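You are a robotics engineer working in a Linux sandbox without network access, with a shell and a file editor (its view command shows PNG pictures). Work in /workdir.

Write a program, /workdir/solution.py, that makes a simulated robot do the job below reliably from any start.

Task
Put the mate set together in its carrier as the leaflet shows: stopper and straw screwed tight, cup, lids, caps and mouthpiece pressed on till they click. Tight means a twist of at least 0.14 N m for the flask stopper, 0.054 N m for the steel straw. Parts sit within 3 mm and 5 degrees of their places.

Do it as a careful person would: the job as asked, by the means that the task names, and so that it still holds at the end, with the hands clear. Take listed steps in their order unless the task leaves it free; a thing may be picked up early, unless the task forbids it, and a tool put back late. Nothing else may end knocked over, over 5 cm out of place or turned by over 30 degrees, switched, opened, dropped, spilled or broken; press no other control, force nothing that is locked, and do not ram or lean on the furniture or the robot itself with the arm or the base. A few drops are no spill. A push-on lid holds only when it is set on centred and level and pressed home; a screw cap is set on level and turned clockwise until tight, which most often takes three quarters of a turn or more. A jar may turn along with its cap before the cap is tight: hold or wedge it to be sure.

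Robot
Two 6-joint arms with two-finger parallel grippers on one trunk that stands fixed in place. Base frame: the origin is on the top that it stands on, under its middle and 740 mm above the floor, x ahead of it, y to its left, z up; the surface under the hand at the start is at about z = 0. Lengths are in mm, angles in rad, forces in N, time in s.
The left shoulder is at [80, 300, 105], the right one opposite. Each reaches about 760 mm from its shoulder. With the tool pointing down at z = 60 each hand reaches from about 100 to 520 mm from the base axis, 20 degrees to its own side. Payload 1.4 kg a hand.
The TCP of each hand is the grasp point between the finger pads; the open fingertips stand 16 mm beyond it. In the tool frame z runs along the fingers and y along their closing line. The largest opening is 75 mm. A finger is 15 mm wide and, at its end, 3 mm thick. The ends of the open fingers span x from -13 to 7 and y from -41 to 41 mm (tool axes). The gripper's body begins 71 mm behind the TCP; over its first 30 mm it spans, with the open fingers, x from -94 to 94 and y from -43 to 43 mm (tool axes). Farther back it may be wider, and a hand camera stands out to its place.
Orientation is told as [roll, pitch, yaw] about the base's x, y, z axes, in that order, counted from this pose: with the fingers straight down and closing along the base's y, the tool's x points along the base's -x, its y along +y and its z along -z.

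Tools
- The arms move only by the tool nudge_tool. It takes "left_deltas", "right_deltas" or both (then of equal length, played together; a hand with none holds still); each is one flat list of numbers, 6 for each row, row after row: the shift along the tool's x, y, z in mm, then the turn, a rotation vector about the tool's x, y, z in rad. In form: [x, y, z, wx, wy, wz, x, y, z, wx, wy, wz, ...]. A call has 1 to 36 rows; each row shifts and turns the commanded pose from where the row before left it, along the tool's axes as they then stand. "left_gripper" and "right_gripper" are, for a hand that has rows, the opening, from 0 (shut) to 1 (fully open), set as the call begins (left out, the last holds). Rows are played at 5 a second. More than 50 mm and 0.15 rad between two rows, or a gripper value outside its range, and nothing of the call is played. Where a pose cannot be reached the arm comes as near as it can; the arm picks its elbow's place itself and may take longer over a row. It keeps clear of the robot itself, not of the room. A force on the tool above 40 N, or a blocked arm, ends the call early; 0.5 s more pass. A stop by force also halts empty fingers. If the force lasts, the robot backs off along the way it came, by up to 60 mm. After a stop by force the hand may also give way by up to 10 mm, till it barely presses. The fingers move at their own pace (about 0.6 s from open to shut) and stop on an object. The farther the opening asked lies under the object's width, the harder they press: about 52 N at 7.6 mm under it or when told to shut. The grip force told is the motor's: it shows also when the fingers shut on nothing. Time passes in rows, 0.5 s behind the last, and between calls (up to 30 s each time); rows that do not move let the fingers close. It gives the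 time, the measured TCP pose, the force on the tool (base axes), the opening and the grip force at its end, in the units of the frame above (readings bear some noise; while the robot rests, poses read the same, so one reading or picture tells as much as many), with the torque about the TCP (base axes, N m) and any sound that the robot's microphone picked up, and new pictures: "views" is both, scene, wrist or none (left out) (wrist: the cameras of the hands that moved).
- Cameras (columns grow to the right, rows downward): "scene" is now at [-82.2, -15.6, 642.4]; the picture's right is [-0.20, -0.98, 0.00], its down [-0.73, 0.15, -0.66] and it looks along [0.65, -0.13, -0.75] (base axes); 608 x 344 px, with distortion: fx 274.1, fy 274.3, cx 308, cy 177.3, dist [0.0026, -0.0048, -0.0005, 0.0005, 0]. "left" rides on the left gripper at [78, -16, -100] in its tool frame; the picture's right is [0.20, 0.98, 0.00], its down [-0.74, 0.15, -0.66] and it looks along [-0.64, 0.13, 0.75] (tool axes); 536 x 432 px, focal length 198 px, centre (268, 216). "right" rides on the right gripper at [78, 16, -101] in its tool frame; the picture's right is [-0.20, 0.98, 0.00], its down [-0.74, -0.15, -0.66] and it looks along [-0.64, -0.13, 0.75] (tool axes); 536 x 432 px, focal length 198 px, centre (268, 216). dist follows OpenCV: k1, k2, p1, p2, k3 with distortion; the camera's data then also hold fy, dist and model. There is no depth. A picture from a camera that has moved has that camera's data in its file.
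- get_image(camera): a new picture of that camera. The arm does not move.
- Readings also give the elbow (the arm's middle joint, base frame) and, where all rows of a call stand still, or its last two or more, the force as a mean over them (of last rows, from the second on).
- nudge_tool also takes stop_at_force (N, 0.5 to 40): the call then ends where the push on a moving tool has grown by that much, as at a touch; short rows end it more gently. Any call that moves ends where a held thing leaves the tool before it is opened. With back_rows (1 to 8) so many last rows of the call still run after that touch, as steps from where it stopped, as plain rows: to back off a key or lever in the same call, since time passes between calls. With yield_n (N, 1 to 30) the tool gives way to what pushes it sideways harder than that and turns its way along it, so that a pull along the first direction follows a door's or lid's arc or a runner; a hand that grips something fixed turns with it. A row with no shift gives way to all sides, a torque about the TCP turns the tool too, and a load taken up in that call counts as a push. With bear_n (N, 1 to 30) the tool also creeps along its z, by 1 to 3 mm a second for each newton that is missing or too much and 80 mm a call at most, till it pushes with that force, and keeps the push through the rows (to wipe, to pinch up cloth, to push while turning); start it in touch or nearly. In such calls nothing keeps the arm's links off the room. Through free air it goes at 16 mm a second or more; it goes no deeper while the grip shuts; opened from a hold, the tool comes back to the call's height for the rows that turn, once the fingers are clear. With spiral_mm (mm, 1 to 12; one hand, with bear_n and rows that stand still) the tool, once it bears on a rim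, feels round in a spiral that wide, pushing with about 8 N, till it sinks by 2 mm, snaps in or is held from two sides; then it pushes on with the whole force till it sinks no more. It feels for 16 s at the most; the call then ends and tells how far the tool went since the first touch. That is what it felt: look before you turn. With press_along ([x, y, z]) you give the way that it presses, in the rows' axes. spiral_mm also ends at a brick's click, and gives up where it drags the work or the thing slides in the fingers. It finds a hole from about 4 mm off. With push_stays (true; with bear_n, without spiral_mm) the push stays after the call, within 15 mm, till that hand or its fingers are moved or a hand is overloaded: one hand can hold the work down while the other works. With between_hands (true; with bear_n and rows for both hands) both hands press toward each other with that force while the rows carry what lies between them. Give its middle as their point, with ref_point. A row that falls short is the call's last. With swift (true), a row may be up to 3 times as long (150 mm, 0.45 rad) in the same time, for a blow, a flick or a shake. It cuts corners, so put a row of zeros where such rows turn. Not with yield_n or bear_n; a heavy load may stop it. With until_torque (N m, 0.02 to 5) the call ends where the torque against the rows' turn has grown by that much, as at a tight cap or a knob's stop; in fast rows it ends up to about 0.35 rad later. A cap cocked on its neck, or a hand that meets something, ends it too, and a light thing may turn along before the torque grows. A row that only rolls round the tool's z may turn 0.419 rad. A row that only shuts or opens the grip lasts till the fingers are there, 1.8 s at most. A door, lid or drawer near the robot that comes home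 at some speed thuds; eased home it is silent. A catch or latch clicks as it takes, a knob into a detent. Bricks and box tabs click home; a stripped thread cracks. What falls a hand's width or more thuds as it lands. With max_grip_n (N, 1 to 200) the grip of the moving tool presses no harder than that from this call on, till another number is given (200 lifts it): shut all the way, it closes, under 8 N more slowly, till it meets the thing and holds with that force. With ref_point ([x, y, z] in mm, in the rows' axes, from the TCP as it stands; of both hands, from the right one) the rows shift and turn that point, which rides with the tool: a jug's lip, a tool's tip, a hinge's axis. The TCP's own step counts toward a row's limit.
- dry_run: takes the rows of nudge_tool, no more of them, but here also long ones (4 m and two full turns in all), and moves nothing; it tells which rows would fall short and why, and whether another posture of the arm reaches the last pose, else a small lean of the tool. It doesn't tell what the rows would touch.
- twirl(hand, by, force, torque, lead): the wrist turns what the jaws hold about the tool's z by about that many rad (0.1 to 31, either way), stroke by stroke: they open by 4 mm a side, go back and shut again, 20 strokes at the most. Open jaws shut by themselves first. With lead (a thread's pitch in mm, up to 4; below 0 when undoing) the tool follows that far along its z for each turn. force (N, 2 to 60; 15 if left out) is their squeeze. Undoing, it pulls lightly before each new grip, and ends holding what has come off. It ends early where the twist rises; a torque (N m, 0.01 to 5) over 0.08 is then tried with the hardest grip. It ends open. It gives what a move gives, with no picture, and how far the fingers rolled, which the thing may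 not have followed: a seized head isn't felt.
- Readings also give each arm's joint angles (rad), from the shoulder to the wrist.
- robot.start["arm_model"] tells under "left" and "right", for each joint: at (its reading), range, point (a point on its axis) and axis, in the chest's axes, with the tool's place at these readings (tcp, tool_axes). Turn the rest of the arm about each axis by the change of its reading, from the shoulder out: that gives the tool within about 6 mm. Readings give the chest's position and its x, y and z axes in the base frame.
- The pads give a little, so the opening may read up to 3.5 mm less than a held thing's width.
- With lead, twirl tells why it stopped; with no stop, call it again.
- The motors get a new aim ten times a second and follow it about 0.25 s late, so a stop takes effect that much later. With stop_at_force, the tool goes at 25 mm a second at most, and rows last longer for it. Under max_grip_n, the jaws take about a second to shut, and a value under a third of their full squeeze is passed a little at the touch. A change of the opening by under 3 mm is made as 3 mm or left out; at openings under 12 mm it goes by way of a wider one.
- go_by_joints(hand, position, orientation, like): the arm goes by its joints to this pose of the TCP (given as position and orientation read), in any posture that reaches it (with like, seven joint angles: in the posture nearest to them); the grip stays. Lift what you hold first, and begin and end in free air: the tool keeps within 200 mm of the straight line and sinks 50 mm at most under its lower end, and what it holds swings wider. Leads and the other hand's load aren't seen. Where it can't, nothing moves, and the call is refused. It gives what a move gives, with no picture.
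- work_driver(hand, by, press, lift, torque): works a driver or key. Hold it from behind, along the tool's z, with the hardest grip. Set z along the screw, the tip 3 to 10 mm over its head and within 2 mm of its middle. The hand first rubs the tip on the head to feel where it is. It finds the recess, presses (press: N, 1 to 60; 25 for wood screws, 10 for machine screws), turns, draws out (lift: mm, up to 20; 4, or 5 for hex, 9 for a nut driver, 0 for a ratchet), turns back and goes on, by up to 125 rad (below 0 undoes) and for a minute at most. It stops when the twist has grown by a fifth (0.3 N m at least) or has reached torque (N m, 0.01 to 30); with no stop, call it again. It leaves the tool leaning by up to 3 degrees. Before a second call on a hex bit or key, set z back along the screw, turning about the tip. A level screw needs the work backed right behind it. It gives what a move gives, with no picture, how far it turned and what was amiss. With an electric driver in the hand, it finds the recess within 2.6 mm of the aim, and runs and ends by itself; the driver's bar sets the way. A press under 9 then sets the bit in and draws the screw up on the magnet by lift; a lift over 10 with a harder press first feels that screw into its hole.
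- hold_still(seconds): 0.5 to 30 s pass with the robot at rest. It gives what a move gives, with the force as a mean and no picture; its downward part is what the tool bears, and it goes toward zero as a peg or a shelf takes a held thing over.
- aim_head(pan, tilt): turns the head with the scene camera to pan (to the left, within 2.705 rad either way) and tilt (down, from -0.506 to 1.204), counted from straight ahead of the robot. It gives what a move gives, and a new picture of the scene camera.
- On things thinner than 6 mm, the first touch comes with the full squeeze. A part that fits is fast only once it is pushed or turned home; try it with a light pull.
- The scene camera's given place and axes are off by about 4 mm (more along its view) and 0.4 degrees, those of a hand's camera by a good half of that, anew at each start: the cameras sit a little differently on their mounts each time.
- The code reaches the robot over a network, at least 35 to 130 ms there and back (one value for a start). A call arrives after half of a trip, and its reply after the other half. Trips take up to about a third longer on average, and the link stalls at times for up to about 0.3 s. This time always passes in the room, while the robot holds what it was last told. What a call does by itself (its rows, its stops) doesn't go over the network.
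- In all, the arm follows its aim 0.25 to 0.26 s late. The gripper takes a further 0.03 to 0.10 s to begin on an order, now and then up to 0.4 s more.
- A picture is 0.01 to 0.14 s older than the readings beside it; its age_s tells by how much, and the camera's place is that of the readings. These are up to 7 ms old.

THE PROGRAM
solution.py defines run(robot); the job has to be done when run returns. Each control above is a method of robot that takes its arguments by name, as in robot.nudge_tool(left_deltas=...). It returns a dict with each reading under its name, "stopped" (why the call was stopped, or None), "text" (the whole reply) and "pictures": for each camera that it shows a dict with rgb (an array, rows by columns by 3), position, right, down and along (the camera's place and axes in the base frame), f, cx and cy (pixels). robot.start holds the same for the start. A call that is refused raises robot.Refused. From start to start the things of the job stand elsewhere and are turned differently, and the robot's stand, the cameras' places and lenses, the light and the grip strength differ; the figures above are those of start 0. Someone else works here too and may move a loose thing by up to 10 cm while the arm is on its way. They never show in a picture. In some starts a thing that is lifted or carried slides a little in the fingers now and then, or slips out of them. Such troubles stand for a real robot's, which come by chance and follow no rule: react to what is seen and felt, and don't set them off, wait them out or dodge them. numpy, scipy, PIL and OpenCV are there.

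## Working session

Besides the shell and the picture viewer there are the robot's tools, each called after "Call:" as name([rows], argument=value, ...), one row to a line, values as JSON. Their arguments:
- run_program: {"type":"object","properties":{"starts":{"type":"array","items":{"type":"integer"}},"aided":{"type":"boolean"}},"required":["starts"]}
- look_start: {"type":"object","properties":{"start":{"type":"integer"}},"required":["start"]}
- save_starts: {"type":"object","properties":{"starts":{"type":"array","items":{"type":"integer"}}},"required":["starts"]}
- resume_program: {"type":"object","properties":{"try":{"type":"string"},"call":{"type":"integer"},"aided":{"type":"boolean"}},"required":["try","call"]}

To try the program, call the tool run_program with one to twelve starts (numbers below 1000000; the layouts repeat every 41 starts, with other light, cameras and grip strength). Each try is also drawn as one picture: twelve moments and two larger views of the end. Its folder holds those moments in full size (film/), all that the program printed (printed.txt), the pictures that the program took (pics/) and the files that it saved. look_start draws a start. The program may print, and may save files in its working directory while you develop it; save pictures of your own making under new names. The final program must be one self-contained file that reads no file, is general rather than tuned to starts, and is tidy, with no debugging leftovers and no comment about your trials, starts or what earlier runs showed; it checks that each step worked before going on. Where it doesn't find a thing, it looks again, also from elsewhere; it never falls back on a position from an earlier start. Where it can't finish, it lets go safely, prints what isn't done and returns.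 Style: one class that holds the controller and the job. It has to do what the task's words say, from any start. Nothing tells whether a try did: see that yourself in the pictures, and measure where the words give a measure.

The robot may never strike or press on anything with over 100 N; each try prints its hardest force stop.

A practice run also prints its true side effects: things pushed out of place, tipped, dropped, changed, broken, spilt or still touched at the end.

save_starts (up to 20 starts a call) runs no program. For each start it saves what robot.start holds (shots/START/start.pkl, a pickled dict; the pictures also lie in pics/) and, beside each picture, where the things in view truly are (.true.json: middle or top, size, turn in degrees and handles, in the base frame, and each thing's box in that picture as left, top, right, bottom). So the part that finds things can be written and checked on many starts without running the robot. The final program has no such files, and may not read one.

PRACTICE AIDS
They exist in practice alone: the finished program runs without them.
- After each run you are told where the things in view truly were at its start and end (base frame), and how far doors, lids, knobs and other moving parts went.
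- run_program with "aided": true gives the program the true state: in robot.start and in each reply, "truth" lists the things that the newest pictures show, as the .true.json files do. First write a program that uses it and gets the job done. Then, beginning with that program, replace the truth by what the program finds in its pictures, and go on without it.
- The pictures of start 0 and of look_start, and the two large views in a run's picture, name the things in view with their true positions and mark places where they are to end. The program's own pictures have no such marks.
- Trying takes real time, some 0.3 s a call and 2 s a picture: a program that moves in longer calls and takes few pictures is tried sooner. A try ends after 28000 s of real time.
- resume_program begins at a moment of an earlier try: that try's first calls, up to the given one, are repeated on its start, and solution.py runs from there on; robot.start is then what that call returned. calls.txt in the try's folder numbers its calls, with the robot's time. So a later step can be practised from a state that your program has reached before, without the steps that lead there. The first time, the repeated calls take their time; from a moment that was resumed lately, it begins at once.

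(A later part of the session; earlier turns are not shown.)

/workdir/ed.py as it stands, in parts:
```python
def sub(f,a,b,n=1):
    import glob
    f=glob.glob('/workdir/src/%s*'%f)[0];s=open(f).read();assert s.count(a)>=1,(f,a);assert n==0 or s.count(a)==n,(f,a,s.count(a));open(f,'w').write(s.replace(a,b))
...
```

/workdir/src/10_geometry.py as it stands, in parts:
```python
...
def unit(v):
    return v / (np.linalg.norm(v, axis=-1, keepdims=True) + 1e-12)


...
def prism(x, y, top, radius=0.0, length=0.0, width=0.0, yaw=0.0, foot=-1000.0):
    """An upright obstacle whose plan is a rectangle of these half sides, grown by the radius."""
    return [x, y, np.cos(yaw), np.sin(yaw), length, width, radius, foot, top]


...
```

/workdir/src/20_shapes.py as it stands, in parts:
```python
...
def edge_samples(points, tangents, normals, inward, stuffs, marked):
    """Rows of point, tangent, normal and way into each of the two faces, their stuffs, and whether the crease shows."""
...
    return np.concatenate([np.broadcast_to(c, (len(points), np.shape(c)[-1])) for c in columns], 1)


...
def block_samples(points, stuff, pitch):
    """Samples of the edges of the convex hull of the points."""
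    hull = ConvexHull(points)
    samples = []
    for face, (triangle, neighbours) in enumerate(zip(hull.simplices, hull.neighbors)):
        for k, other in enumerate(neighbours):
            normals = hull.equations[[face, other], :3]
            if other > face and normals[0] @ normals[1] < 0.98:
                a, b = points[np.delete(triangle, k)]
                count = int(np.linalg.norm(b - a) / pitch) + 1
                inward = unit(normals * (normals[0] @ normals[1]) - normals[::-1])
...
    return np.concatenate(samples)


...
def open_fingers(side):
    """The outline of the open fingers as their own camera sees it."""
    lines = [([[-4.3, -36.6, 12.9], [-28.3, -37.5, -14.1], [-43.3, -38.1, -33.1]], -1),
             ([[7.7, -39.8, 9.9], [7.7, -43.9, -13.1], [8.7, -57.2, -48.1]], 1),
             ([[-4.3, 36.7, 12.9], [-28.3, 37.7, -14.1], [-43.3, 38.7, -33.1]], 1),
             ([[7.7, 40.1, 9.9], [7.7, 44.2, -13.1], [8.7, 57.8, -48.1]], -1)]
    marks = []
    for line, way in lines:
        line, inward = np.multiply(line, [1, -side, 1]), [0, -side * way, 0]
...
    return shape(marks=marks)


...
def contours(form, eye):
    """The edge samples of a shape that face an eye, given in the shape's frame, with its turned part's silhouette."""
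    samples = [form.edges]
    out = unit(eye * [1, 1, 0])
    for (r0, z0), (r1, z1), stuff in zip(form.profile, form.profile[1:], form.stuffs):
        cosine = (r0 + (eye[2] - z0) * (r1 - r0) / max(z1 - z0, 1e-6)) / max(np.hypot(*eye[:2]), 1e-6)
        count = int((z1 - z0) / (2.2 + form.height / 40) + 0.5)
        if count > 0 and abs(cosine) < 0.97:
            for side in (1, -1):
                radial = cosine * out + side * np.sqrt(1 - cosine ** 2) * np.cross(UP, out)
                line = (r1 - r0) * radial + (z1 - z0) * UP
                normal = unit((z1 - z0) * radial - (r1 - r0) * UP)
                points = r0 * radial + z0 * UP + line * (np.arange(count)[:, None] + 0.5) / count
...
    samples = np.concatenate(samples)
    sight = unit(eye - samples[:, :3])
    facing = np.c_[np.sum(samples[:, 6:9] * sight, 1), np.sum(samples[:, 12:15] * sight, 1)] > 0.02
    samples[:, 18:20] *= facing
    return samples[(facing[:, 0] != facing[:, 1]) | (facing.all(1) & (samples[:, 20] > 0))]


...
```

```bash
cd /workdir; cat src/10_geometry.py src/20_shapes.py
```

```text
"""Puts the mate set together in its carrier, in the order of the leaflet.

One Kalman filter holds the errors of both arms, of the three cameras and the places of all things.  It is fed by
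fitting the known shapes of the things to the edges in the pictures.  Hand poses are (x, y, z, yaw, tilt) in the
corrected base frame; lengths are in mm and angles in rad.
"""
import contextlib
import copy
import re
from types import SimpleNamespace

import cv2
import numpy as np
from scipy.linalg import block_diag
from scipy.spatial import ConvexHull
from scipy.spatial.transform import Rotation

DEG = np.pi / 180
UP = np.array([0.0, 0.0, 1.0])
CIRCLE = np.array([[np.cos(angle), np.sin(angle), 0] for angle in np.arange(12) * np.pi / 6])


# ---------------------------------------------------------------------------------------------------------- geometry

def unit(v):
    return v / (np.linalg.norm(v, axis=-1, keepdims=True) + 1e-12)


def spin(axis, angle):
    """Rotation matrices about the x (0), y (1) or z (2) axis."""
    i, j = (axis + 1) % 3, (axis + 2) % 3
    m = np.zeros(np.shape(angle) + (3, 3))
    m[..., axis, axis] = 1
    m[..., i, i] = m[..., j, j] = np.cos(angle)
    m[..., j, i] = np.sin(angle)
    m[..., i, j] = -m[..., j, i]
    return m


def frame(position=(0, 0, 0), axes=None):
    """4 x 4 frames from positions and rotation matrices."""
    position = np.asarray(position, float)
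    t = np.zeros(position.shape[:-1] + (4, 4))
    t[..., :3, :3] = np.eye(3) if axes is None else axes
    t[..., :3, 3] = position
    t[..., 3, 3] = 1
    return t


def standing(x, y, yaw=0.0):
    return frame([x, y, 0], spin(2, yaw))


def displaced(step):
    """The frames of shifts followed by rotation vectors."""
    return frame(step[..., :3], Rotation.from_rotvec(step[..., 3:]).as_matrix())


def rotation_vector(axes):
    return Rotation.from_matrix(axes).as_rotvec()


def to_world(t, points):
    return np.asarray(points, float) @ t[:3, :3].T + t[:3, 3]


def to_local(t, points):
    return (np.asarray(points, float) - t[:3, 3]) @ t[:3, :3]


def heading(t):
    return np.arctan2(t[1, 0], t[0, 0])


def bearing_of(place):
    return float(np.arctan2(place[1], place[0]))


def wrapped(angle, period=2 * np.pi):
    return (angle + period / 2) % period - period / 2


def squared_up(axes):
    u, _, v = np.linalg.svd(axes)
    return u @ v


def corners(low, high):
    return np.array([[x, y, z] for x in (low[0], high[0]) for y in (low[1], high[1]) for z in (low[2], high[2])], float)


# --------------------------------------------------------------------------------------------------------- the robot

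HANDS = {"left": 1, "right": -1}
OTHER = {"left": "right", "right": "left"}
FINGERS_DOWN = np.diag([-1.0, 1.0, -1.0])
UPPER_ARM, FOREARM, CRANK = 264.0, np.hypot(245, 60), np.arctan2(60, 245)
WRIST_LINK, TOOL_OFFSET = 74.0, np.array([44.0, 0.0, 166.3])
JOINT_LOW = np.array([-2.0, -1.536, 0.35, -1.536, -1.536, -2.059])
JOINT_HIGH = np.array([2.0, 2.059, 3.054, 1.536, 1.536, 2.059])
STIFFNESS = np.array([80, 80, 80, 10, 10, 10]) * 1000.0
BACKLASH = np.array([0.008, 0.02, 0.02, 0.018, 0.012, 0.01])
WIDEST = 75.0
MOUNTS = {hand: frame([78, -16 * side, -100.5], squared_up(np.array(
    [[0.202 * side, 0.979, 0], [-0.739, 0.152 * side, -0.657], [-0.643, 0.133 * side, 0.754]]).T))
    for hand, side in HANDS.items()}


def arm_base(hand):
    return np.array([60.0, 299.9 * HANDS[hand], 105.0])


def sided(hand, poses):
    """Poses that are given for the left hand, for either hand."""
    return poses * [1, HANDS[hand], 1, HANDS[hand], 1]


def tool_frame(pose):
    """Tool frames of poses (x, y, z, yaw, tilt); the tilt swings the fingers from straight down toward the yaw."""
    pose = np.asarray(pose, float)
    return frame(pose[..., :3], spin(2, pose[..., 3]) @ spin(1, -pose[..., 4]) @ FINGERS_DOWN)


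def pose_of(t):
    yaw = np.arctan2(-t[0, 1], t[1, 1])
    along = t[0, 2] * np.cos(yaw) + t[1, 2] * np.sin(yaw)
    return np.r_[t[:3, 3], yaw, np.arctan2(along, -t[2, 2])]


def link_frames(hand, q):
    """Frames of the upper arm, the forearm, the wrist and the tool at the joint angles q."""
    swing = spin(2, q[..., 0])
    pitch = np.cumsum(q[..., 1:4], axis=-1)
    upper, fore, wrist = (swing @ spin(1, pitch[..., k]) for k in range(3))
    shoulder = arm_base(hand) + 20 * swing[..., 0]
    elbow = shoulder + UPPER_ARM * upper[..., 2]
    knuckle = elbow + fore @ [-60, 0, 245] + WRIST_LINK * wrist[..., 2]
    tool = wrist @ spin(0, q[..., 4]) @ spin(2, q[..., 5])
    return frame(shoulder, upper), frame(elbow, fore), frame(knuckle, wrist), frame(knuckle + tool @ TOOL_OFFSET, tool)


def joint_angles(hand, t):
    """Joint angles for tool frames; beyond the arm's reach the elbow comes out stretched past its limit."""
    knuckle = t[..., :3, 3] - t[..., :3, :3] @ TOOL_OFFSET - arm_base(hand)
    swing = np.arctan2(knuckle[..., 1], knuckle[..., 0])
    m = spin(2, -swing) @ t[..., :3, :3]
    pitch = np.arctan2(m[..., 0, 2], m[..., 2, 2]) % (2 * np.pi)
    out = np.hypot(knuckle[..., 0], knuckle[..., 1]) - 20 - WRIST_LINK * np.sin(pitch)
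    up = knuckle[..., 2] - WRIST_LINK * np.cos(pitch)
    bend = np.arccos(np.clip((out ** 2 + up ** 2 - UPPER_ARM ** 2 - FOREARM ** 2) / (2 * UPPER_ARM * FOREARM), -1, 1))
    lift = np.arctan2(out, up) - np.arctan2(FOREARM * np.sin(bend), UPPER_ARM + FOREARM * np.cos(bend))
    return np.stack([swing, lift, bend + CRANK, pitch - lift - bend - CRANK, -np.arcsin(np.clip(m[..., 1, 2], -1, 1)),
                     np.arctan2(m[..., 1, 0], m[..., 1, 1])], -1)


def outreach(q):
    """How far the wrist stands from the upright axis of its arm at the joint angles q."""
    return 20 + np.sin(np.cumsum(q[..., 1:4], axis=-1) - [0, CRANK, 0]) @ [UPPER_ARM, FOREARM, WRIST_LINK]


def deflections(hand, q):
    """How far the command must lie from the joint angles q for each newton that the TCP pushes down."""
    heights = link_frames(hand, q[..., None, :] + 1e-4 * np.eye(7, 6))[3][..., 2, 3]
    return (heights[..., 6:] - heights[..., :6]) / 1e-4 / STIFFNESS


def gravity_loads(q):
    """The share of a typical load that each joint bears at the joint angles q."""
    pitch = np.cumsum(q[..., 1:4], axis=-1)
    wrist, elbow = np.sin(pitch[..., 2]), np.sin(pitch[..., 1] - CRANK)
    none = np.zeros_like(wrist)
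    return np.stack([none, 1.6 * np.sin(pitch[..., 0]) + elbow + 0.2 * wrist - 1.5, elbow + 0.2 * wrist - 1,
                     wrist - 0.4, np.tanh(8 * np.sin(q[..., 4])), none], -1)


def chain_of_balls(start, end, radius, count):
    return np.c_[np.linspace(start, end, count), np.full(count, radius)]


ARM_BALLS = (
    chain_of_balls([0, 0, 70], [0, 0, UPPER_ARM], 42, 6),
    np.r_[chain_of_balls([-25, 0, -5], [-60, 0, 0], 44, 2), chain_of_balls([-60, 0, 45], [-60, 0, 245], 36, 7)],
    np.r_[chain_of_balls([-70, 0, 0], [0, 0, 0], 37, 3), chain_of_balls([-25, 0, -40], [0, 0, -40], 34, 2)])
FINGER_BALLS = np.array([
    [6, 1.5, 12, 2.5], [0, 1.5, 14, 2.5], [-8, 1.5, 9, 2.5], [6, 2, 3, 3], [-4, 2, 2, 3], [-16, 2, -1, 3],
    [5, 3, -6, 3.5], [-8, 2.5, -8, 3.5], [-21, 2.5, -10, 3.5], [4, 4, -15, 4.5], [-11, 4, -17, 4.5], [-27, 4, -19, 4.5],
    [3, 6, -25, 6.5], [-13, 6, -27, 6.5], [-32, 6, -29, 6.5], [1, 9, -37, 9], [-18, 9, -39, 9], [-38, 9, -41, 9],
    [-1, 12, -54, 12.5], [-20, 12, -56, 12.5], [-38, 12, -58, 12.5], [-56, 12, -62, 12.5], [2, 17, -69, 9],
    [-70, 17, -70, 10], [-85, 17, -74, 10]], float)
PALM_BALLS = np.array([[x, y, -78, 14] for x in (-4, -23, -43, -63, -82) for y in (-38, -19, 0, 19, 38)]
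                      + [[-44, 0, -108, 33], [-44, 0, -138, 33]], float)
FINGER_BLOCKS = (
    np.array([[9, 0, 13], [0, 0, 17], [-9, 0, 11], [-20, 0, -2], [9, 2, 13], [0, 3, 17], [9, 7.5, -13], [9, 0, -13],
              [-27, 4, -13], [-27, 0, -13]], float),
    np.array([[9, 7.5, -13], [9, 0, -13], [-27, 4, -13], [-27, 0, -13], [10, 24, -54], [10, 3, -56], [10, 24, -72],
              [10, 3, -72], [-68, 0, -72], [-68, 24, -72], [-46, 0, -37]], float))


def hand_blocks(hand, opening):
    """Convex blocks that make up the gripper, in the tool frame."""
    half = opening / 2
    fingers = [(block + [0, half, 0]) * [1, side, 1] for block in FINGER_BLOCKS for side in (1, -1)]
    palm = [corners([-88, -52, -88], [-10, 44, -65]), corners([-40, -24 - half, -77], [8, 36 - half, -64]),
            corners([-92, half - 36, -77], [-40, 24 + half, -64]), corners([-75, -36, -166], [-12, 32, -86])]
    return fingers + [block * [1, -HANDS[hand], 1] for block in palm]


def hand_balls(hand, opening):
    """Balls (x, y, z, radius) that cover the gripper and its camera, in the tool frame."""
    finger = FINGER_BALLS + [0, opening / 2, 0, 0]
    lens = MOUNTS[hand][:3, 3] - 10 * MOUNTS[hand][:3, 2]
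    return np.r_[finger, finger * [1, -1, 1, 1], PALM_BALLS, chain_of_balls([-10, 0, -132], lens, 9, 6),
                 [np.r_[lens, 22]]]


def prism(x, y, top, radius=0.0, length=0.0, width=0.0, yaw=0.0, foot=-1000.0):
    """An upright obstacle whose plan is a rectangle of these half sides, grown by the radius."""
    return [x, y, np.cos(yaw), np.sin(yaw), length, width, radius, foot, top]


def prism_gaps(centres, radii, girths, prisms, enough):
    """Gaps, up to enough, between balls and the nearest prism; a girth sweeps a ball round a level circle."""
    points = centres.reshape(-1, 3)
    radii, girths = (np.broadcast_to(v, centres.shape[:-1]).ravel() for v in (radii, girths))
    gaps = np.full(len(points), enough, float)
    prisms = np.reshape(prisms, (-1, 9))
    reach = radii + girths + enough
    low, high = points.T - reach, points.T + reach
    span = np.hypot(prisms[:, 4], prisms[:, 5]) + prisms[:, 6]
    first, last = np.c_[prisms[:, :2] - span[:, None], prisms[:, 7]], np.c_[prisms[:, :2] + span[:, None], prisms[:, 8]]
    for k in np.flatnonzero((first < high.max(1)).all(1) & (last > low.min(1)).all(1)):
        near = np.flatnonzero((low[2] < last[k, 2]) & (low[1] < last[k, 1]) & (high[1] > first[k, 1])
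                              & (low[0] < last[k, 0]) & (high[0] > first[k, 0]))
        if len(near):
            x, y, cos, sin, length, width, rounding, foot, top = prisms[k]
            dx, dy, z = (points[near] - [x, y, 0]).T
            along, across = np.abs(dx * cos + dy * sin) - length, np.abs(dy * cos - dx * sin) - width
            level = np.hypot(np.maximum(along, 0), np.maximum(across, 0)) + np.minimum(np.maximum(along, across), 0)
            level, height = level - rounding - girths[near], np.maximum(z - top, foot - z)
            gap = np.hypot(np.maximum(level, 0), np.maximum(height, 0)) + np.minimum(np.maximum(level, height), 0)
            gaps[near] = np.minimum(gaps[near], gap - radii[near])
    return gaps.reshape(centres.shape[:-1])


BODY_BALLS = np.concatenate([chain_of_balls([0, 0, 10], [0, 0, 60], 56, 2),
                             chain_of_balls([0, 0, 90], [-160, 0, 480], 28, 14)]
                            + [chain_of_balls([60, 300 * side, 20], [70, 300 * side, 125], 50, 4)
                               for side in HANDS.values()])
PLAY = np.array([0.15, 0.15, 0.2, 0.2, 0.2, 0.15]) * DEG
FIXTURES = [prism(0, 0, 90, 56), prism(-5, 0, 700, 38)] + [
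    obstacle for side in HANDS.values()
    for obstacle in (prism(60, 300 * side, 160, 74), prism(60, 300 * side, 30, 16, 38, 102))]

# -------------------------------------------------------------------------------------------------------- the things

STUFFS = ("any", "steel", "mirror", "white", "black", "red", "green", "yellow", "blue", "olive",
          "brass", "teak", "pine", "edge", "speck")


def edge_samples(points, tangents, normals, inward, stuffs, marked):
    """Rows of point, tangent, normal and way into each of the two faces, their stuffs, and whether the crease shows."""
    columns = [points, tangents, normals[0], inward[0], normals[1], inward[1], [STUFFS.index(s) for s in stuffs],
               [marked]]
    return np.concatenate([np.broadcast_to(c, (len(points), np.shape(c)[-1])) for c in columns], 1)


def ring_samples(before, at, after, stuffs, centre=(0, 0, 0)):
    """Samples of the circle at a corner (radius, height) of an outline that has the material on its left."""
    angle = np.linspace(0, 2 * np.pi, int(14 + 0.9 * at[0]), endpoint=False) + at[1]
    out = np.c_[np.cos(angle), np.sin(angle), 0 * angle]
    first, second = unit(np.subtract(at, before)), unit(np.subtract(after, at))
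    return edge_samples(centre + at[0] * out + at[1] * UP, np.cross(UP, out),
                        [way[1] * out - way[0] * UP for way in (first, second)],
                        [way[0] * out + way[1] * UP for way in (-first, second)],
                        stuffs, first @ second < 0.3 or stuffs[0] != stuffs[1])


def block_samples(points, stuff, pitch):
    """Samples of the edges of the convex hull of the points."""
    hull = ConvexHull(points)
    samples = []
    for face, (triangle, neighbours) in enumerate(zip(hull.simplices, hull.neighbors)):
        for k, other in enumerate(neighbours):
            normals = hull.equations[[face, other], :3]
            if other > face and normals[0] @ normals[1] < 0.98:
                a, b = points[np.delete(triangle, k)]
                count = int(np.linalg.norm(b - a) / pitch) + 1
                inward = unit(normals * (normals[0] @ normals[1]) - normals[::-1])
                samples.append(edge_samples(a + (b - a) * (np.arange(count)[:, None] + 0.5) / count,
                                            unit(b - a), normals,
                                            inward, (stuff, stuff), normals[0] @ normals[1] < 0.3))
    return np.concatenate(samples)


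def border_samples(path, normal, stuffs, pitch):
    """Samples of a path on a face with this normal that has the first stuff on its left, the second on its right."""
    samples = []
    for a, b in zip(np.array(path[:-1], float), np.array(path[1:], float)):
        count, left = int(np.linalg.norm(b - a) / pitch), unit(np.cross(normal, b - a))
        points = a + (b - a) * (np.arange(count)[:, None] + 1) / (count + 1)
        samples.append(edge_samples(points, unit(b - a), [normal, normal], [left, -left], stuffs, True))
    return np.concatenate(samples)


def patch_samples(t, length, width, stuffs, pitch):
    """Samples of a rectangle of these half sides in the plane of the frame t, with the first stuff inside."""
    path = to_world(t, [[x * length, y * width, 0] for x, y in ((1, 1), (-1, 1), (-1, -1), (1, -1), (1, 1))])
    return border_samples(path, t[:3, 2], stuffs, pitch)


def planes_of(points):
    return np.unique(ConvexHull(points).equations.round(6), axis=0)


def shape(outline=(), blocks=(), stuff="any", marks=(), pitch=9.0, prisms=None, probe=None):
    """A thing made of a turned part, outlined by rows (radius, height, stuff from there on), and of convex blocks."""
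    profile = np.array([row[:2] for row in outline], float).reshape(-1, 2)
    samples = list(marks) + [ring_samples(a[:2], b[:2], c[:2], (a[2], b[2]))
                             for a, b, c in zip(outline, outline[1:], outline[2:])
                             if b[2] != "any" or min(a[0], c[0]) > 0]
    solids = [planes_of(block) for block in blocks]
    for block in blocks:
        rows = block_samples(block, stuff, pitch)
        for planes in solids:
            for face in (6, 12):
                probes = rows[:, :3] + 0.3 * rows[:, face:face + 3] + rows[:, face + 3:face + 6]
                rows = rows[(probes @ planes[:, :3].T + planes[:, 3]).max(1) > 0]
        samples.append(rows)
    edges = np.concatenate(samples)
    radius, height = np.hypot(edges[:, 0], edges[:, 1]).max(), edges[:, 2].max()
    return SimpleNamespace(profile=profile, stuffs=[row[2] for row in outline[:-1]], blocks=blocks,
                           solids=solids, edges=edges,
                           radius=radius, height=height, probe=probe, prisms=prisms or [prism(0, 0, height, radius)])


def plate(planes, outline):
    """The corners of an upright plate at these x, with an outline of rows (half width, height)."""
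    return np.array([[x, side * y, z] for x in planes for side in (1, -1) for y, z in outline], float)


def tin(colour, radius, height, label, bore):
    return shape([(0, 0, "steel"), (radius, 0, "steel"), (radius, 5.5, colour), (radius, label[0], "white"),
                  (radius, label[1], colour), (radius, height - 6, "steel"), (radius, height - 1.2, "steel"),
                  (radius - 1, height - 0.2, "steel"), (bore + 0.7, height - 0.2, "steel"),
                  (bore, height - 1.2, "mirror"),
                  (bore, height - 20, "any"), (0, height - 20)],
                 probe=(colour, (0, 0, 22), (0.7 * radius,) * 2, radius))


def lid(colour, radius, shoulder, spout):
    return shape([(0, 0, colour), (radius - 3.5, 0, colour), (radius - 3.5, 6, colour), (radius, 6, colour),
                  (radius, 16.1, colour),
                  (shoulder, 28.1, colour), (spout, 28.1, colour), (spout, 39.2, colour), (spout - 1, 40.2, colour),
                  (spout - 2.1, 40.2, "any"), (spout - 2.1, 25, "any"), (0, 25)],
                 probe=(colour, (0, 0, 16), (radius,) * 2, 0))


def socket(bore, depth, stuff):
    """The start of the outline of a part that is open below."""
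    return [(0, depth, "any"), (bore, depth, "any"), (bore, 0, stuff)]


def cap(colour, radius, bore):
    return shape(socket(bore, 11, colour)
                 + [(radius, 0, colour), (radius, 15.3, colour), (radius - 1.5, 16.8, colour), (0, 16.8)],
                 probe=(colour, (0, 0, 9), (radius,) * 2, 0))


def open_fingers(side):
    """The outline of the open fingers as their own camera sees it."""
    lines = [([[-4.3, -36.6, 12.9], [-28.3, -37.5, -14.1], [-43.3, -38.1, -33.1]], -1),
             ([[7.7, -39.8, 9.9], [7.7, -43.9, -13.1], [8.7, -57.2, -48.1]], 1),
             ([[-4.3, 36.7, 12.9], [-28.3, 37.7, -14.1], [-43.3, 38.7, -33.1]], 1),
             ([[7.7, 40.1, 9.9], [7.7, 44.2, -13.1], [8.7, 57.8, -48.1]], -1)]
    marks = []
    for line, way in lines:
        line, inward = np.multiply(line, [1, -side, 1]), [0, -side * way, 0]
        marks += [edge_samples(np.linspace(a, b, 12)[1:-1], unit(b - a), [[1, 0, 0], [-1, 0, 0]],
                               [inward] * 2, ["steel"] * 2, False)
                  for a, b in zip(line, line[1:])]
    return shape(marks=marks)


DECK, SLOT = 36.1, 146.5
POCKETS = {"flask": (-124.8, 30.1), "yerba tin": (-46.4, 28.0), "sugar tin": (24.1, 23.1), "mate cup": (92.6, 25.7)}
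YAWS = {"leaflet": (-2.1, -1.0)}
SHEET = frame([0, -94.5, 1], spin(0, 63.2 * DEG))
SHAPES = {
    "carrier": shape(
        blocks=[corners([-171, -47.8, 0], [171, 47.8, DECK])]
        + [plate((171 * end, 182 * end), [(47.8, 0), (47.8, 59), (36, 73)]) for end in (1, -1)],
        marks=[ring_samples((r + 1, DECK), (r, DECK), (r, 0), ("teak", "any"), (x, 0, 0)) for x, r in POCKETS.values()]
        + [patch_samples(frame([SLOT, 0, DECK]), 5.4, 12.4, ("any", "teak"), 3.5)],
        stuff="teak", pitch=11, probe=("teak", (0, 0, 25), (190, 55), 0),
        prisms=[prism(0, 0, DECK, 0, 182, 48), prism(176.5, 0, 74, 0, 5.5, 48), prism(-176.5, 0, 74, 0, 5.5, 48)]),
    "leaflet": shape(
        blocks=[to_world(SHEET, corners([-210, 0, -2], [210, 295, 0]))], stuff="white", pitch=30,
        probe=("teak", (101, -73, 44), (95, 24), 0),
        marks=[patch_samples(SHEET @ frame([101, 48, 0]), 92, 24, ("teak", "white"), 9)],
        prisms=[prism(0, 0.25 * z, z + 30, 0, 210, 97 - 0.25 * z) for z in range(0, 260, 30)]),
    "holder": shape(
        blocks=[corners([-29.8, -74.4, 0], [29.8, 74.4, 29.6])], stuff="pine", probe=("pine", (0, 0, 18), (34, 80), 0),
        marks=[patch_samples(frame([0, 49.8, 29.6]), 5.8, 12.8, ("black", "pine"), 3)],
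        prisms=[prism(0, 0, 30, 0, 30, 75)]),
    "flask": shape(
        [(0, 0, "steel"), (28.8, 0, "steel"), (28.8, 13.9, "red"), (28.8, 149.6, "steel"), (28.8, 155.8, "steel"),
         (22.4, 155.8, "steel"), (22.4, 182.8, "steel"), (20.4, 184.7, "steel"), (17, 184.7, "mirror"), (17, 150, "any"), (0, 150)],
        probe=("red", (0, 0, 70), (28, 28), 29)),
    "yerba tin": tin("green", 27, 99.5, (44, 76), 24),
    "sugar tin": tin("yellow", 22, 77.6, (34.6, 58.5), 19.6),
    "mate cup": shape(
        [(0, 0, "olive"), (23.7, 0, "olive"), (23.8, 24, "olive"), (26.9, 36, "olive"), (28.3, 48, "olive"), (28.2, 60, "olive"),
         (26.2, 75.4, "steel"), (26.5, 85.4, "steel"), (24.5, 87.4, "steel"), (21.3, 87.4, "mirror"), (21.3, 30, "any"), (0, 30)],
        probe=("olive", (0, 0, 40), (26, 26), 27)),
    "green lid": lid("green", 26.9, 14.6, 9.45),
    "yellow lid": lid("yellow", 22, 12.1, 6.95),
    "stopper": shape(
        [(0, 0, "black"), (15.3, 0, "black"), (15.3, 13, "black"), (18.7, 13, "black"), (18.7, 26.5, "black"), (17.5, 30, "black"),
         (7.9, 30, "red"), (7.9, 30.6, "red"), (0, 30.6)], probe=("red", (0, 0, 30), (8, 8), 0)),
    "green cap": cap("green", 13.35, 9.7),
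    "yellow cap": cap("yellow", 11, 7.2),
    "steel cup": shape(
        socket(23, 45, "black")
        + [(29, 0, "black"), (29, 3.8, "steel"), (29, 48.2, "steel"), (26, 52.6, "mirror"), (0, 52.6)],
        probe=("edge", (0, 0, 51), (27.5, 27.5), 0)),
    "filter": shape(
        [(0, 38, "steel"), (6.95, 38, "steel"), (6.95, 50.8, "steel"), (6.1, 51.6, "steel"), (4.05, 51.6, "black"), (4.05, 42, "any"), (0, 42)],
        blocks=[np.r_[plate((-3.2, 3.2), [(7.7, 0), (11.3, 4.9), (11.3, 29.5), (6, 38)]),
                      plate((-4.2, 4.2), [(7.2, 1), (10.3, 5.2), (10.3, 29.2), (5.5, 37)])]],
        stuff="steel", pitch=4, probe=("speck", (0, 0, 51), (5, 5), 0)),
    "straw": shape(
        [(0, 0, "steel"), (3.95, 0, "steel"), (3.95, 65.3, "brass"), (7.2, 68.8, "brass"), (7.2, 86.9, "brass"), (3.95, 89.9, "steel"),
         (3.95, 111.7, "brass"), (5.9, 111.7, "brass"), (5.9, 114.8, "brass"), (3.95, 114.8, "steel"), (3.95, 126.5, "steel"),
         (3, 127.5, "steel"), (0, 127.5)], probe=("brass", (0, 0, 78), (7, 7), 7)),
    "mouthpiece": shape(socket(4.2, 12, "blue") + [(6.75, 0, "blue"), (6.75, 16.1, "blue"), (5, 24, "steel"), (0, 24)],
                        probe=("blue", (0, 0, 12), (7, 7), 0)),
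    **{hand: open_fingers(side) for hand, side in HANDS.items()}}
STORED = {"straw": frame([0, 0, 8]), "mouthpiece": frame([0, -50, 30])}
ALIKE = (("carrier",), ("flask",), ("leaflet",), ("holder",), ("mate cup",), ("yerba tin", "green lid", "green cap"),
         ("sugar tin", "yellow lid", "yellow cap"), ("stopper",), ("steel cup",), ("filter",), ("mouthpiece",))
LANDMARKS = [name for group in ALIKE[:-3] for name in group]
SURE, FOUND, SEEN, GONE = 0.72, 0.6, 0.3, 0.22
TOUR = np.array([[330, 200, 250, -0.6, 0.5], [330, 90, 250, -1.3, 0.55], [380, 260, 250, 0.35, 0.62],
                 [290, 480, 250, 0.55, 0.5]])
PARK = np.array([50, 785, 290, 1.6, 1.1])
TABLE = np.array([[x, y, 20] for x in range(130, 680, 60) for y in range(-690, 700, 60)], float)


def contours(form, eye):
    """The edge samples of a shape that face an eye, given in the shape's frame, with its turned part's silhouette."""
    samples = [form.edges]
    out = unit(eye * [1, 1, 0])
    for (r0, z0), (r1, z1), stuff in zip(form.profile, form.profile[1:], form.stuffs):
        cosine = (r0 + (eye[2] - z0) * (r1 - r0) / max(z1 - z0, 1e-6)) / max(np.hypot(*eye[:2]), 1e-6)
        count = int((z1 - z0) / (2.2 + form.height / 40) + 0.5)
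        if count > 0 and abs(cosine) < 0.97:
            for side in (1, -1):
                radial = cosine * out + side * np.sqrt(1 - cosine ** 2) * np.cross(UP, out)
                line = (r1 - r0) * radial + (z1 - z0) * UP
                normal = unit((z1 - z0) * radial - (r1 - r0) * UP)
                points = r0 * radial + z0 * UP + line * (np.arange(count)[:, None] + 0.5) / count
                samples.append(edge_samples(points, unit(line),
                                            [normal + 0.2 * unit(eye - points), normal - 0.2 * unit(eye - points)],
                                            [-normal, -normal], (stuff, stuff), False))
    samples = np.concatenate(samples)
    sight = unit(eye - samples[:, :3])
    facing = np.c_[np.sum(samples[:, 6:9] * sight, 1), np.sum(samples[:, 12:15] * sight, 1)] > 0.02
    samples[:, 18:20] *= facing
    return samples[(facing[:, 0] != facing[:, 1]) | (facing.all(1) & (samples[:, 20] > 0))]


def behind_planes(planes, eye, points):
    """Whether the lines from the eye to the points pass through a convex block."""
    start = planes[:, :3] @ eye + planes[:, 3]
    rate = (points - eye) @ planes[:, :3].T + 1e-9
    share = -start / rate
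    return np.where(rate < 0, share, 0).max(1).clip(0) < np.where(rate > 0, share, 1).min(1).clip(None, 1)


def behind_shape(form, eye, points):
    """Whether a shape hides the points from the eye; all in the shape's frame."""
    hidden = np.zeros(len(points), bool)
    for planes in form.solids:
        hidden |= behind_planes(planes, eye, points)
    if len(form.profile):
        (r0, z0), (r1, z1) = form.profile[:-1].T, form.profile[1:].T
        rise = np.where(z1 == z0, 1e-3, z1 - z0)
        ray = (points - eye)[:, :, None]
        radius, growth = r0 + (eye[2] - z0) * (r1 - r0) / rise, ray[:, 2] * (r1 - r0) / rise
        a = ray[:, 0] ** 2 + ray[:, 1] ** 2 - growth ** 2 + 1e-9
        b = ray[:, 0] * eye[0] + ray[:, 1] * eye[1] - radius * growth
        root = b ** 2 - a * (eye[0] ** 2 + eye[1] ** 2 - radius ** 2)
        for sign in (1, -1):
            share = (sign * np.sqrt(np.abs(root)) - b) / a
            part = (eye[2] + share * ray[:, 2] - z0) / rise
            hidden |= ((root > 0) & (share > 0) & (share < 1) & (part >= 0) & (part <= 1)).any(1)
    return hidden
```

```bash
cd /workdir; cat > st1.py <<'EOF'
from ed import *
sub('20','''    columns = [points, tangents, normals[0], inward[0], normals[1], inward[1], [STUFFS.index(s) for s in stuffs],
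               [marked]]
''','''    kinds = [STUFFS.index(stuff) for stuff in stuffs]
    columns = [points, tangents, normals[0], inward[0], normals[1], inward[1], kinds, [marked]]
''')
sub('20','''                samples.append(edge_samples(a + (b - a) * (np.arange(count)[:, None] + 0.5) / count,
                                            unit(b - a), normals,
                                            inward, (stuff, stuff), normals[0] @ normals[1] < 0.3))
''','''                spots = a + (b - a) * (np.arange(count)[:, None] + 0.5) / count
                sharp = normals[0] @ normals[1] < 0.3
                samples.append(edge_samples(spots, unit(b - a), normals, inward, (stuff, stuff), sharp))
''')
sub('20','''    return SimpleNamespace(profile=profile, stuffs=[row[2] for row in outline[:-1]], blocks=blocks,
                           solids=solids, edges=edges,
                           radius=radius, height=height, probe=probe, prisms=prisms or [prism(0, 0, height, radius)])
''','''    return SimpleNamespace(
        profile=profile, stuffs=[row[2] for row in outline[:-1]], blocks=blocks, solids=solids, edges=edges,
        radius=radius, height=height, probe=probe, prisms=prisms or [prism(0, 0, height, radius)])
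''')
sub('20','''                  (bore, height - 1.2, "mirror"),
                  (bore, height - 20, "any"), (0, height - 20)],
''','''                  (bore, height - 1.2, "mirror"), (bore, height - 20, "any"), (0, height - 20)],
''')
sub('20','''                  (radius, 16.1, colour),
                  (shoulder, 28.1, colour), (spout, 28.1, colour), (spout, 39.2, colour), (spout - 1, 40.2, colour),
                  (spout - 2.1, 40.2, "any"), (spout - 2.1, 25, "any"), (0, 25)],
''','''                  (radius, 16.1, colour), (shoulder, 28.1, colour), (spout, 28.1, colour), (spout, 39.2, colour),
                  (spout - 1, 40.2, colour), (spout - 2.1, 40.2, "any"), (spout - 2.1, 25, "any"), (0, 25)],
''')
sub('20','''(20.4, 184.7, "steel"), (17, 184.7, "mirror"), (17, 150, "any"), (0, 150)],
''','''(20.4, 184.7, "steel"), (17, 184.7, "mirror"),
         (17, 150, "any"), (0, 150)],
''')
sub('20','''(28.3, 48, "olive"), (28.2, 60, "olive"),
         (26.2, 75.4, "steel"), (26.5, 85.4, "steel"), (24.5, 87.4, "steel"), (21.3, 87.4, "mirror"), (21.3, 30, "any"), (0, 30)],
''','''(28.3, 48, "olive"),
         (28.2, 60, "olive"), (26.2, 75.4, "steel"), (26.5, 85.4, "steel"), (24.5, 87.4, "steel"),
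         (21.3, 87.4, "mirror"), (21.3, 30, "any"), (0, 30)],
''')
sub('20','''(18.7, 26.5, "black"), (17.5, 30, "black"),
         (7.9, 30, "red"), (7.9, 30.6, "red"), (0, 30.6)], probe=''','''(18.7, 26.5, "black"),
         (17.5, 30, "black"), (7.9, 30, "red"), (7.9, 30.6, "red"), (0, 30.6)],
        probe=''')
sub('20','''(4.05, 51.6, "black"), (4.05, 42, "any"), (0, 42)],
''','''(4.05, 51.6, "black"),
         (4.05, 42, "any"), (0, 42)],
''')
sub('20','''(7.2, 86.9, "brass"), (3.95, 89.9, "steel"),
         (3.95, 111.7, "brass"), (5.9, 111.7, "brass"), (5.9, 114.8, "brass"), (3.95, 114.8, "steel"), (3.95, 126.5, "steel"),
         (3, 127.5, "steel"), (0, 127.5)], probe=''','''(7.2, 86.9, "brass"),
         (3.95, 89.9, "steel"), (3.95, 111.7, "brass"), (5.9, 111.7, "brass"), (5.9, 114.8, "brass"),
         (3.95, 114.8, "steel"), (3.95, 126.5, "steel"), (3, 127.5, "steel"), (0, 127.5)],
        probe=''')
sub('20','''                samples.append(edge_samples(points, unit(line),
                                            [normal + 0.2 * unit(eye - points), normal - 0.2 * unit(eye - points)],
                                            [-normal, -normal], (stuff, stuff), False))
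''','''                normals = [normal + 0.2 * unit(eye - points), normal - 0.2 * unit(eye - points)]
                samples.append(edge_samples(points, unit(line), normals, [-normal, -normal], (stuff, stuff), False))
''')
sub('20','''        marks += [edge_samples(np.linspace(a, b, 12)[1:-1], unit(b - a), [[1, 0, 0], [-1, 0, 0]],
                               [inward] * 2, ["steel"] * 2, False)
                  for a, b in zip(line, line[1:])]
''','''        for a, b in zip(line, line[1:]):
            points = np.linspace(a, b, 12)[1:-1]
            marks.append(edge_samples(points, unit(b - a), [[1, 0, 0], [-1, 0, 0]], [inward] * 2, ["steel"] * 2, False))
''')
EOF
python st1.py; cat src/22_parts.py src/25_pictures.py
```

```text
def pinch_at(height, width, skew=0.0, give=6.0):
    """A grip round a point of a part's axis, square to it or askew; the fingers close to the width, or by the give less."""
    return SimpleNamespace(point=height * UP, width=width, skew=skew, give=give)


def odd_pinches(name):
    """Pairs of a doubt and a grip that is good enough to carry a part that lies."""
    form, found = SHAPES[name], []
    side = np.r_[np.linspace(form.profile[:-1], form.profile[1:], 30).reshape(-1, 2),
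                 np.c_[np.hypot(*form.edges[:, :2].T), form.edges[:, 2]]]
    for share in (0.3, 0.5, 0.7, 0.9):
        for skew in np.arange(8) * np.pi / 8:
            across, along = ((np.r_[side, side * [-1, 1]] - [0, share * form.height]) @ spin(2, skew)[:2, :2]).T
            span = np.r_[across[np.abs(along) < 8], 0]
            width = 2 * np.abs(span).max()
            if width - 8 < np.ptp(span) and 6 < width < WIDEST - 6:
                found.append((abs(np.sin(2 * skew)) + 2 * abs(share - 0.5),
                              pinch_at(share * form.height, width, skew, width - 4)))
    return found


def part(base, height, depth, grip, squeeze, tilt, fit="loose", rest=0.0, twist=0.0, pitch=0.0, x=0.0, weight=0.0):
    """A part sits on its base at the height, after entering by the depth; unfastened, it rests higher.

    It is pinched at (height, width), best with the hand at this tilt.  A screwed one is tight at the twist.
    """
    return SimpleNamespace(base=base, seat=frame([x, 0, height]), depth=depth, pinch=pinch_at(*grip),
                           squeeze=squeeze, tilt=tilt,
                           fit=fit, rest=rest, twist=twist, pitch=pitch, weight=weight)


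def resting_place(base, seat, depth=0.0):
    return SimpleNamespace(base=base, seat=seat, depth=depth, rest=0.0)


def pinching(pinch, t, yaw, tilt):
    """The poses, at these yaws and tilts, that have the fingertips at the point of a pinch on a part at the frame t."""
    poses = np.stack(np.broadcast_arrays(*to_world(t, pinch.point), yaw, tilt), -1)
    poses[..., 2] = np.maximum(poses[..., 2], 8)
    poses[..., :3] -= PINCH * tool_frame(poses)[..., :3, 2]
    return poses


def pocketed(x, grip, squeeze, tilt, weight):
    return part("carrier", FLOOR, DECK - FLOOR, grip, squeeze, tilt, x=x, weight=weight)


def fallen(stuff, middle, leans=(90, 180)):
    """A fallen part shows a stuff round this height on its axis, and it rests at one of these leans, in degrees."""
    return SimpleNamespace(stuff=stuff, middle=middle, leans=np.multiply(leans, DEG))


def slipped(doubt, slide, swing, drop=0.0, turn=0.0):
    """A guess at how a held part has slipped: down by a share of its height over the pads, and round their closing line.

    It may be off by about the slide and the swing, and it must fit the pictures better by the doubt to be believed.
    """
    return SimpleNamespace(doubt=doubt, slide=slide, swing=swing, drop=drop, turn=turn)


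def outline_of(name, t):
    return to_world(t, SHAPES[name].edges[:, :3])


def leaning(name, lean):
    """The frame of a part that touches the table and leans toward x, with its middle over the origin."""
    t = frame(axes=spin(1, lean)) @ frame(-FALLEN[name].middle * UP)
    return frame(-outline_of(name, t)[:, 2].min() * UP) @ t


def upright(t):
    return t[2, 2] > 0.95


def lying(t):
    return abs(t[2, 2]) < 0.95


def pairings(picks, places, slack):
    """For rows of holds: the merits of going from each to each, and the lean by which the part then misses its posture."""
    miss = wrapped(picks[:, 6, None] - places[:, 6])
    miss = np.sign(miss) * np.maximum(np.abs(miss) - 0.051, 0)
    return np.where(np.abs(miss) <= slack, np.minimum(picks[:, 5, None], places[:, 5]) - 15 * np.abs(miss), -99), miss


FLOOR = 14.0
PARTS = {
    "sugar tin": pocketed(POCKETS["sugar tin"][0], (60, 44), 30, 0.3, 0.7),
    "yerba tin": pocketed(POCKETS["yerba tin"][0], (77, 54), 30, 0.35, 1.0),
    "flask": pocketed(POCKETS["flask"][0], (127, 57.6), 60, 0.6, 1.8),
    "filter": pocketed(SLOT, (45.5, 13.9), 25, 0.3, 0.0),
    "mate cup": pocketed(POCKETS["mate cup"][0], (49, 56.5), 40, 0.3, 1.0),
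    "straw": part("filter", 44.2, 7.4, (75, 14.4), 35, 0.1, "screw", 3.4, 0.054, 1.1),
    "stopper": part("flask", 171.2, 13.5, (23.5, 37.4), 35, 0.5, "screw", 9.0, 0.14, 3.0),
    "yellow lid": part("sugar tin", 71.4, 6.2, (16.3, 44), 45, 0.2, "push", 1.0),
    "green lid": part("yerba tin", 93.3, 6.2, (16.3, 53.8), 45, 0.2, "push", 1.0),
    "steel cup": part("flask", 157.0, 27.7, (34, 58), 40, 0.5, "push", 1.0),
    "mouthpiece": part("straw", 114.8, 12.7, (11, 13.5), 35, 0.4, "push", 9.0),
    "yellow cap": part("yellow lid", 29.0, 11.2, (10.8, 22), 35, 0.2, "push", 1.0),
    "green cap": part("green lid", 29.0, 11.2, (10.8, 26.7), 35, 0.2, "push", 1.0)}
FALLEN = {
    "sugar tin": fallen("yellow", 20), "yerba tin": fallen("green", 25), "flask": fallen("red", 45, [90]),
    "filter": fallen("speck", 26, [86]), "mate cup": fallen("olive", 38, [84, 180]), "straw": fallen("brass", 78, [90]),
    "stopper": fallen("black", 17, [76, 90, 180]), "steel cup": fallen("speck", 26),
    "yellow lid": fallen("yellow", 17, [123, 90, 180]), "green lid": fallen("green", 17, [128, 90, 180]),
    "mouthpiece": fallen("blue", 12), "yellow cap": fallen("yellow", 8), "green cap": fallen("green", 8)}
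STEPS = (("sugar tin", "yerba tin", "flask"), ("filter", "mate cup"), ("straw", "stopper"), ("yellow lid", "green lid"),
         ("steel cup",), ("mouthpiece", "yellow cap", "green cap"))
TILTS, ALL_TILTS, SWINGS = np.arange(0, 1.35, 0.1), np.arange(-1, 1.45, 0.1), np.arange(-1.8, 1.81, 0.2)
SLIPS = [slipped(0.0, 0.6, 0.008), slipped(0.08, 3, 0.012), slipped(0.16, 3, 0.08), slipped(0.18, 12, 0.012),
         slipped(0.28, 12, 0.2)] + [
    slipped(0.32, 8, 0.18, drop, turn) for turn in (0, 0.35, -0.35, 0.7, -0.7) for drop in (0.9, 0.45, 0)]
FIRMEST, PINCH, LIFT, CAUTION = 36.0, 11.0, 40.0, 6.0


# ---------------------------------------------------------------------------------------------------------- pictures

GAMMA = 2.2


def ramp(value, start, end):
    return np.clip((value - start) / (end - start), 0, 1)


def stuff_odds(image, field):
    """For each stuff, how well each pixel's colour suits it; the table serves to balance the white.

    An overexposed table is brighter than it shows, and a colour whose red is clipped shows yellower than it is.
    """
    clipped, image = ramp(image[..., 0], 242, 252), image + 6
    light = image.sum(-1)
    pale = image[::3, ::3][light[::3, ::3] > np.median(light)]
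    white = np.median(pale / pale.sum(-1, keepdims=True), 0) * np.median(pale.sum(-1)) / [1.05, 1, 0.91]
    white += ([310, 305, 295] - white) * ramp(clipped.mean(), 0.3, 0.7)
    hue, depth, value = cv2.split(cv2.cvtColor((image / white).astype(np.float32), cv2.COLOR_RGB2HSV))
    hue, vivid = (hue + 30) % 360 - 30, ramp(depth + 0.8 * value + 0.15 * clipped * ramp(clipped.mean(), 0.3, 0.7),
                                             1.02, 1.14)

    def tint(low, high, soft):
        return ramp(hue, low - soft, low) * ramp(hue / (1 + 0.4 * clipped), high + soft, high)

    around = cv2.medianBlur((100 * value).clip(0, 255).astype(np.uint8), 15) / 100 + 0.01
    odds = {"edge": field[..., 0] + field[..., 2],
            "speck": cv2.dilate(ramp(value / around, 0.9, 0.55), np.ones((3, 3))),
            "white": ramp(depth, 0.45, 0.3) * ramp(value, 0.35, 0.5),
            "black": ramp(value, 0.55, 0.35) * ramp(depth * value, 0.2, 0.12),
            "red": tint(-5, 16, 4) * ramp(depth, 0.3, 0.5) * ramp(value, 0.2, 0.35),
            "green": tint(70, 130, 16) * ramp(depth, 0.12, 0.28),
            "yellow": tint(30 + 10 * np.minimum(depth, 0.6), 46, 2.5) * vivid * ramp(depth, 0.12, 0.22)
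            * ramp(value + ramp(depth, 0.7, 0.9) * ramp(hue, 44, 40) / 4, 0.5, 0.75),
            "blue": tint(188, 210, 10) * ramp(depth, 0.1, 0.25) * ramp(value, 0.1, 0.35),
            "olive": tint(40, 55, 4) * ramp(depth, 0.3, 0.48) * ramp(value, 0.95, 0.75),
            "brass": tint(30, 46, 5) * ramp(depth, 0.35, 0.6),
            "teak": tint(10, 26, 4) * ramp(depth, 0.22, 0.42),
            "pine": tint(28.5, 33, 3) * vivid * ramp(depth, 0.2, 0.35)}
    return {STUFFS.index(stuff): (255.4 * share).astype(np.uint8) for stuff, share in odds.items()}


def edge_field(image):
    """The products of the picture's gradients, which saturate at a clear edge."""
    dx, dy = (cv2.Sobel(image, cv2.CV_32F, *order, scale=1 / 8) for order in ((1, 0), (0, 1)))
    field = np.dstack([(dx * dx).sum(-1), (dx * dy).sum(-1), (dy * dy).sum(-1)])
    return field / (field[..., :1] + field[..., 2:] + (3 + 0.012 * image.sum(-1, keepdims=True)) ** 2)


def new_view(camera, picture):
    """A picture made ready for fitting; its mount is the camera's told place."""
    image = cv2.GaussianBlur(picture["rgb"].astype(np.float32), (0, 0), 0.6)
    light = cv2.GaussianBlur((picture["rgb"].astype(np.float32) / 255) ** GAMMA, (0, 0), 0.6)
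    field = edge_field(image)
    told = frame(picture["position"], squared_up(np.array([picture[key] for key in ("right", "down", "along")]).T))
    return SimpleNamespace(
        camera=camera, mount=told, light=light, odds=stuff_odds(image, field), field=field,
        blown=cv2.erode(image[..., 1], np.ones((4, 4))) > 244,
        focal=np.array([picture["f"], picture.get("fy", picture["f"])]),
        centre=np.array([picture["cx"], picture["cy"]]) - 0.5,
        warp=picture.get("dist"), spread={}, weight=1.0 if camera in HANDS else 0.5, size=np.array(image.shape[1::-1]))


def pixels(view, points):
    """Where points, given in the camera's frame, show in the picture."""
    flat = points[..., :2] / np.maximum(points[..., 2:], 1)
    if view.warp is not None:
        k1, k2, p1, p2 = view.warp[:4]
        squared = np.minimum(np.sum(flat ** 2, -1, keepdims=True), 3)
        flat = flat * (1 + squared * (k1 + k2 * squared) + 2 * flat @ [[p2], [p1]]) + squared * [p2, p1]
    return flat * view.focal + view.centre


def in_picture(view, points):
    at = pixels(view, points)
    return (points[..., 2] > 25) & (at > 4).all(-1) & (at < view.size - 5).all(-1)


def sampled(image, places):
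    flat = places.reshape(-1, places.shape[-2], 2).astype(np.float32)
    values = [cv2.remap(image, flat[k:k + 30000], None, cv2.INTER_LINEAR, borderMode=cv2.BORDER_REPLICATE)
              for k in range(0, len(flat), 30000)]
    return np.concatenate(values).reshape(places.shape[:-1]
                                          + image.shape[2:]) / np.float32(255 if image.dtype == np.uint8 else 1)


def traced(view, samples, t, glare=0.0):
    """Edge samples of a thing at the frame t in the camera's frame, as they show in the picture.

    Gives their pixels, normals, pixel shifts per shift and turn of the thing, the stuffs ahead and behind, and for
    these how well any colour suits them, since a top face may glare.
    """
    points = samples[:, :3]
    at = pixels(view, to_world(t, points))
    steps = [np.broadcast_to(axis, points.shape) for axis in np.eye(3)] + [np.cross(axis, points) for axis in np.eye(3)]
    rates = np.stack([(pixels(view, to_world(t, points + 0.001 * step)) - at) / 0.001 for step in steps], -1)
    normal = unit(np.einsum("nij,nj->ni", rates[..., :3], samples[:, 3:6]))[:, ::-1] * [1, -1]
    stuffs, pardon = np.zeros((len(points), 2), int), np.zeros((len(points), 2), np.float32)
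    for face in (0, 1):
        behind = np.einsum("ni,nij,nj->n", normal, rates[..., :3], samples[:, 9 + 6 * face:12 + 6 * face]) < 0
        rows = np.arange(len(points)), behind.astype(int)
        stuffs[rows] = np.maximum(stuffs[rows], samples[:, 18 + face])
        on_top = samples[:, 6 + 6 * face:9 + 6 * face] @ (view.lens @ t)[2, :3] > 0.9
        pardon[rows] = np.maximum(pardon[rows], glare * on_top * (samples[:, 18 + face] > 0))
    return SimpleNamespace(at=at, normal=normal, rates=rates, stuffs=stuffs, pardon=pardon)


def suiting(odds, trace, places, inset):
    """How well the colours on both sides of edges at these places suit the trace, and how much they set them off."""
    suits, sets_off = np.ones(places.shape[:-1], np.float32), np.zeros(places.shape[:-1], np.float32)
    for side, sign in enumerate((1, -1)):
        for stuff in np.unique(trace.stuffs[:, side]):
            if stuff in odds:
                rows = trace.stuffs[:, side] == stuff
                inside, outside = (sampled(odds[stuff], places[..., rows, :] + way * inset * trace.normal[rows])
                                   for way in (sign, -sign))
                suits[..., rows] *= np.maximum(0.15 + 0.85 * inside, trace.pardon[rows, side])
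                sets_off[..., rows] += (inside - outside) * (trace.stuffs[rows, 1 - side] != stuff)
    return suits, sets_off


def blurred(view, trace, blur):
    """The edge field and the odds of the trace's stuffs, spread so that a rough place still scores."""
    blur = 1.35 ** round(np.log(blur) / np.log(1.35))
    if view.spread.get("blur") != blur:
        view.spread = {"blur": blur, "field": cv2.GaussianBlur(view.field, (0, 0), blur) * (1 + blur / 4)}
    for stuff in set(trace.stuffs.ravel()) & set(view.odds) - set(view.spread):
        view.spread[stuff] = cv2.GaussianBlur(view.odds[stuff], (0, 0), 0.6 * blur)
    return view.spread["field"], view.spread


def edge_scores(field, odds, trace, places, inset):
    """How well the picture bears out each edge of a trace at these places."""
    x, y = trace.normal.T
    across = np.c_[x * x - 0.7 * y * y, 3.4 * x * y, y * y - 0.7 * x * x].astype(np.float32)
    suits, sets_off = suiting(odds, trace, places, inset)
    return np.einsum("...ni,ni->...n", sampled(field, places), across) * suits + 0.5 * sets_off


def rough_step(view, trace, spread, rng):
    """The shift and turn, likely under the covariance spread, that best lays a trace on the picture's edges."""
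    values, vectors = np.linalg.eigh(spread)
    root = vectors * np.sqrt(np.maximum(values, 0))
    _, reach, axes = np.linalg.svd(np.einsum("ni,nij->nj", trace.normal, trace.rates) @ root, full_matrices=False)
    root, reach = root @ axes.T, reach / np.sqrt(len(trace.at)) + 1e-6
    blur, weight = max(reach[0] / 4, 1.0), 3 * min(len(trace.at), 40) ** 0.7
    tries = np.r_[np.zeros((1, 6)), 1.3 * rng.normal(size=(int(np.clip(150 * reach[0], 40, 1500)), 6))]
    for _ in range(int(np.log(blur) / np.log(1.35)) + 4):
        places = trace.at + np.einsum("nij,kj->kni", trace.rates, tries @ root.T)
        score = weight * edge_scores(*blurred(view, trace, blur), trace, places,
                                     0.8 + blur).mean(1) - 0.5 * (tries ** 2).sum(1)
        best = tries[np.argsort(-score)[:12]]
        tries = np.r_[best, np.repeat(best, 20, 0) + rng.normal(size=(240, 6)) * np.minimum(0.7 * blur / reach, 0.6)]
        blur = max(blur / 1.35, 0.8)
    return root @ best[0]


def nearest_edges(view, trace, reach):
    """Offsets along the normals to the best edges near a trace, and how far each can be trusted."""
    offsets = np.arange(-reach - 1, reach + 1.1, 0.5)
    places = trace.at + offsets[:, None, None] * trace.normal
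    along = trace.normal[:, ::-1] * [1, -1]
    light = sum(sampled(view.light, places + k * along) for k in (-1, 0, 1)) / 3
    colours = 255 * light ** (1 / GAMMA)
    slope = np.linalg.norm(colours[2:] - colours[:-2], axis=-1)
    clear = slope ** 2 / (slope ** 2 + (3 + 0.012 * colours[1:-1].sum(-1)) ** 2)
    slope = np.linalg.norm(light[2:] - light[:-2], axis=-1) * 255
    suits, sets_off = suiting(view.odds, trace, places[2:-2], 1.5)
    before, peak, after = slope[:-2], slope[1:-1], slope[2:]
    trust = (peak >= before) & (peak > after)
    trust = trust * clear[1:-1] * suits * np.sqrt(peak / (slope.max(0) + 1e-6))
    pick = np.argmax(trust * (1 + sets_off) * np.exp(-0.5 * (offsets[2:-2, None] / reach) ** 2),
                     0), np.arange(len(trace.at))
    bend = np.minimum(before - 2 * peak + after, -1e-6)[pick]
    return offsets[2:-2][pick[0]] + 0.25 * np.clip((before - after)[pick] / bend, -1, 1), trust[pick]


def behind_balls(centres, radii, eye, points):
    rays, centres = points - eye, centres - eye
    length = np.linalg.norm(rays, axis=1, keepdims=True)
    ahead = (rays / length) @ centres.T
    nearest = np.clip(ahead, 0, length)
    return (np.sum(centres ** 2, 1) - 2 * nearest * ahead + nearest ** 2 < radii ** 2).any(1)
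```

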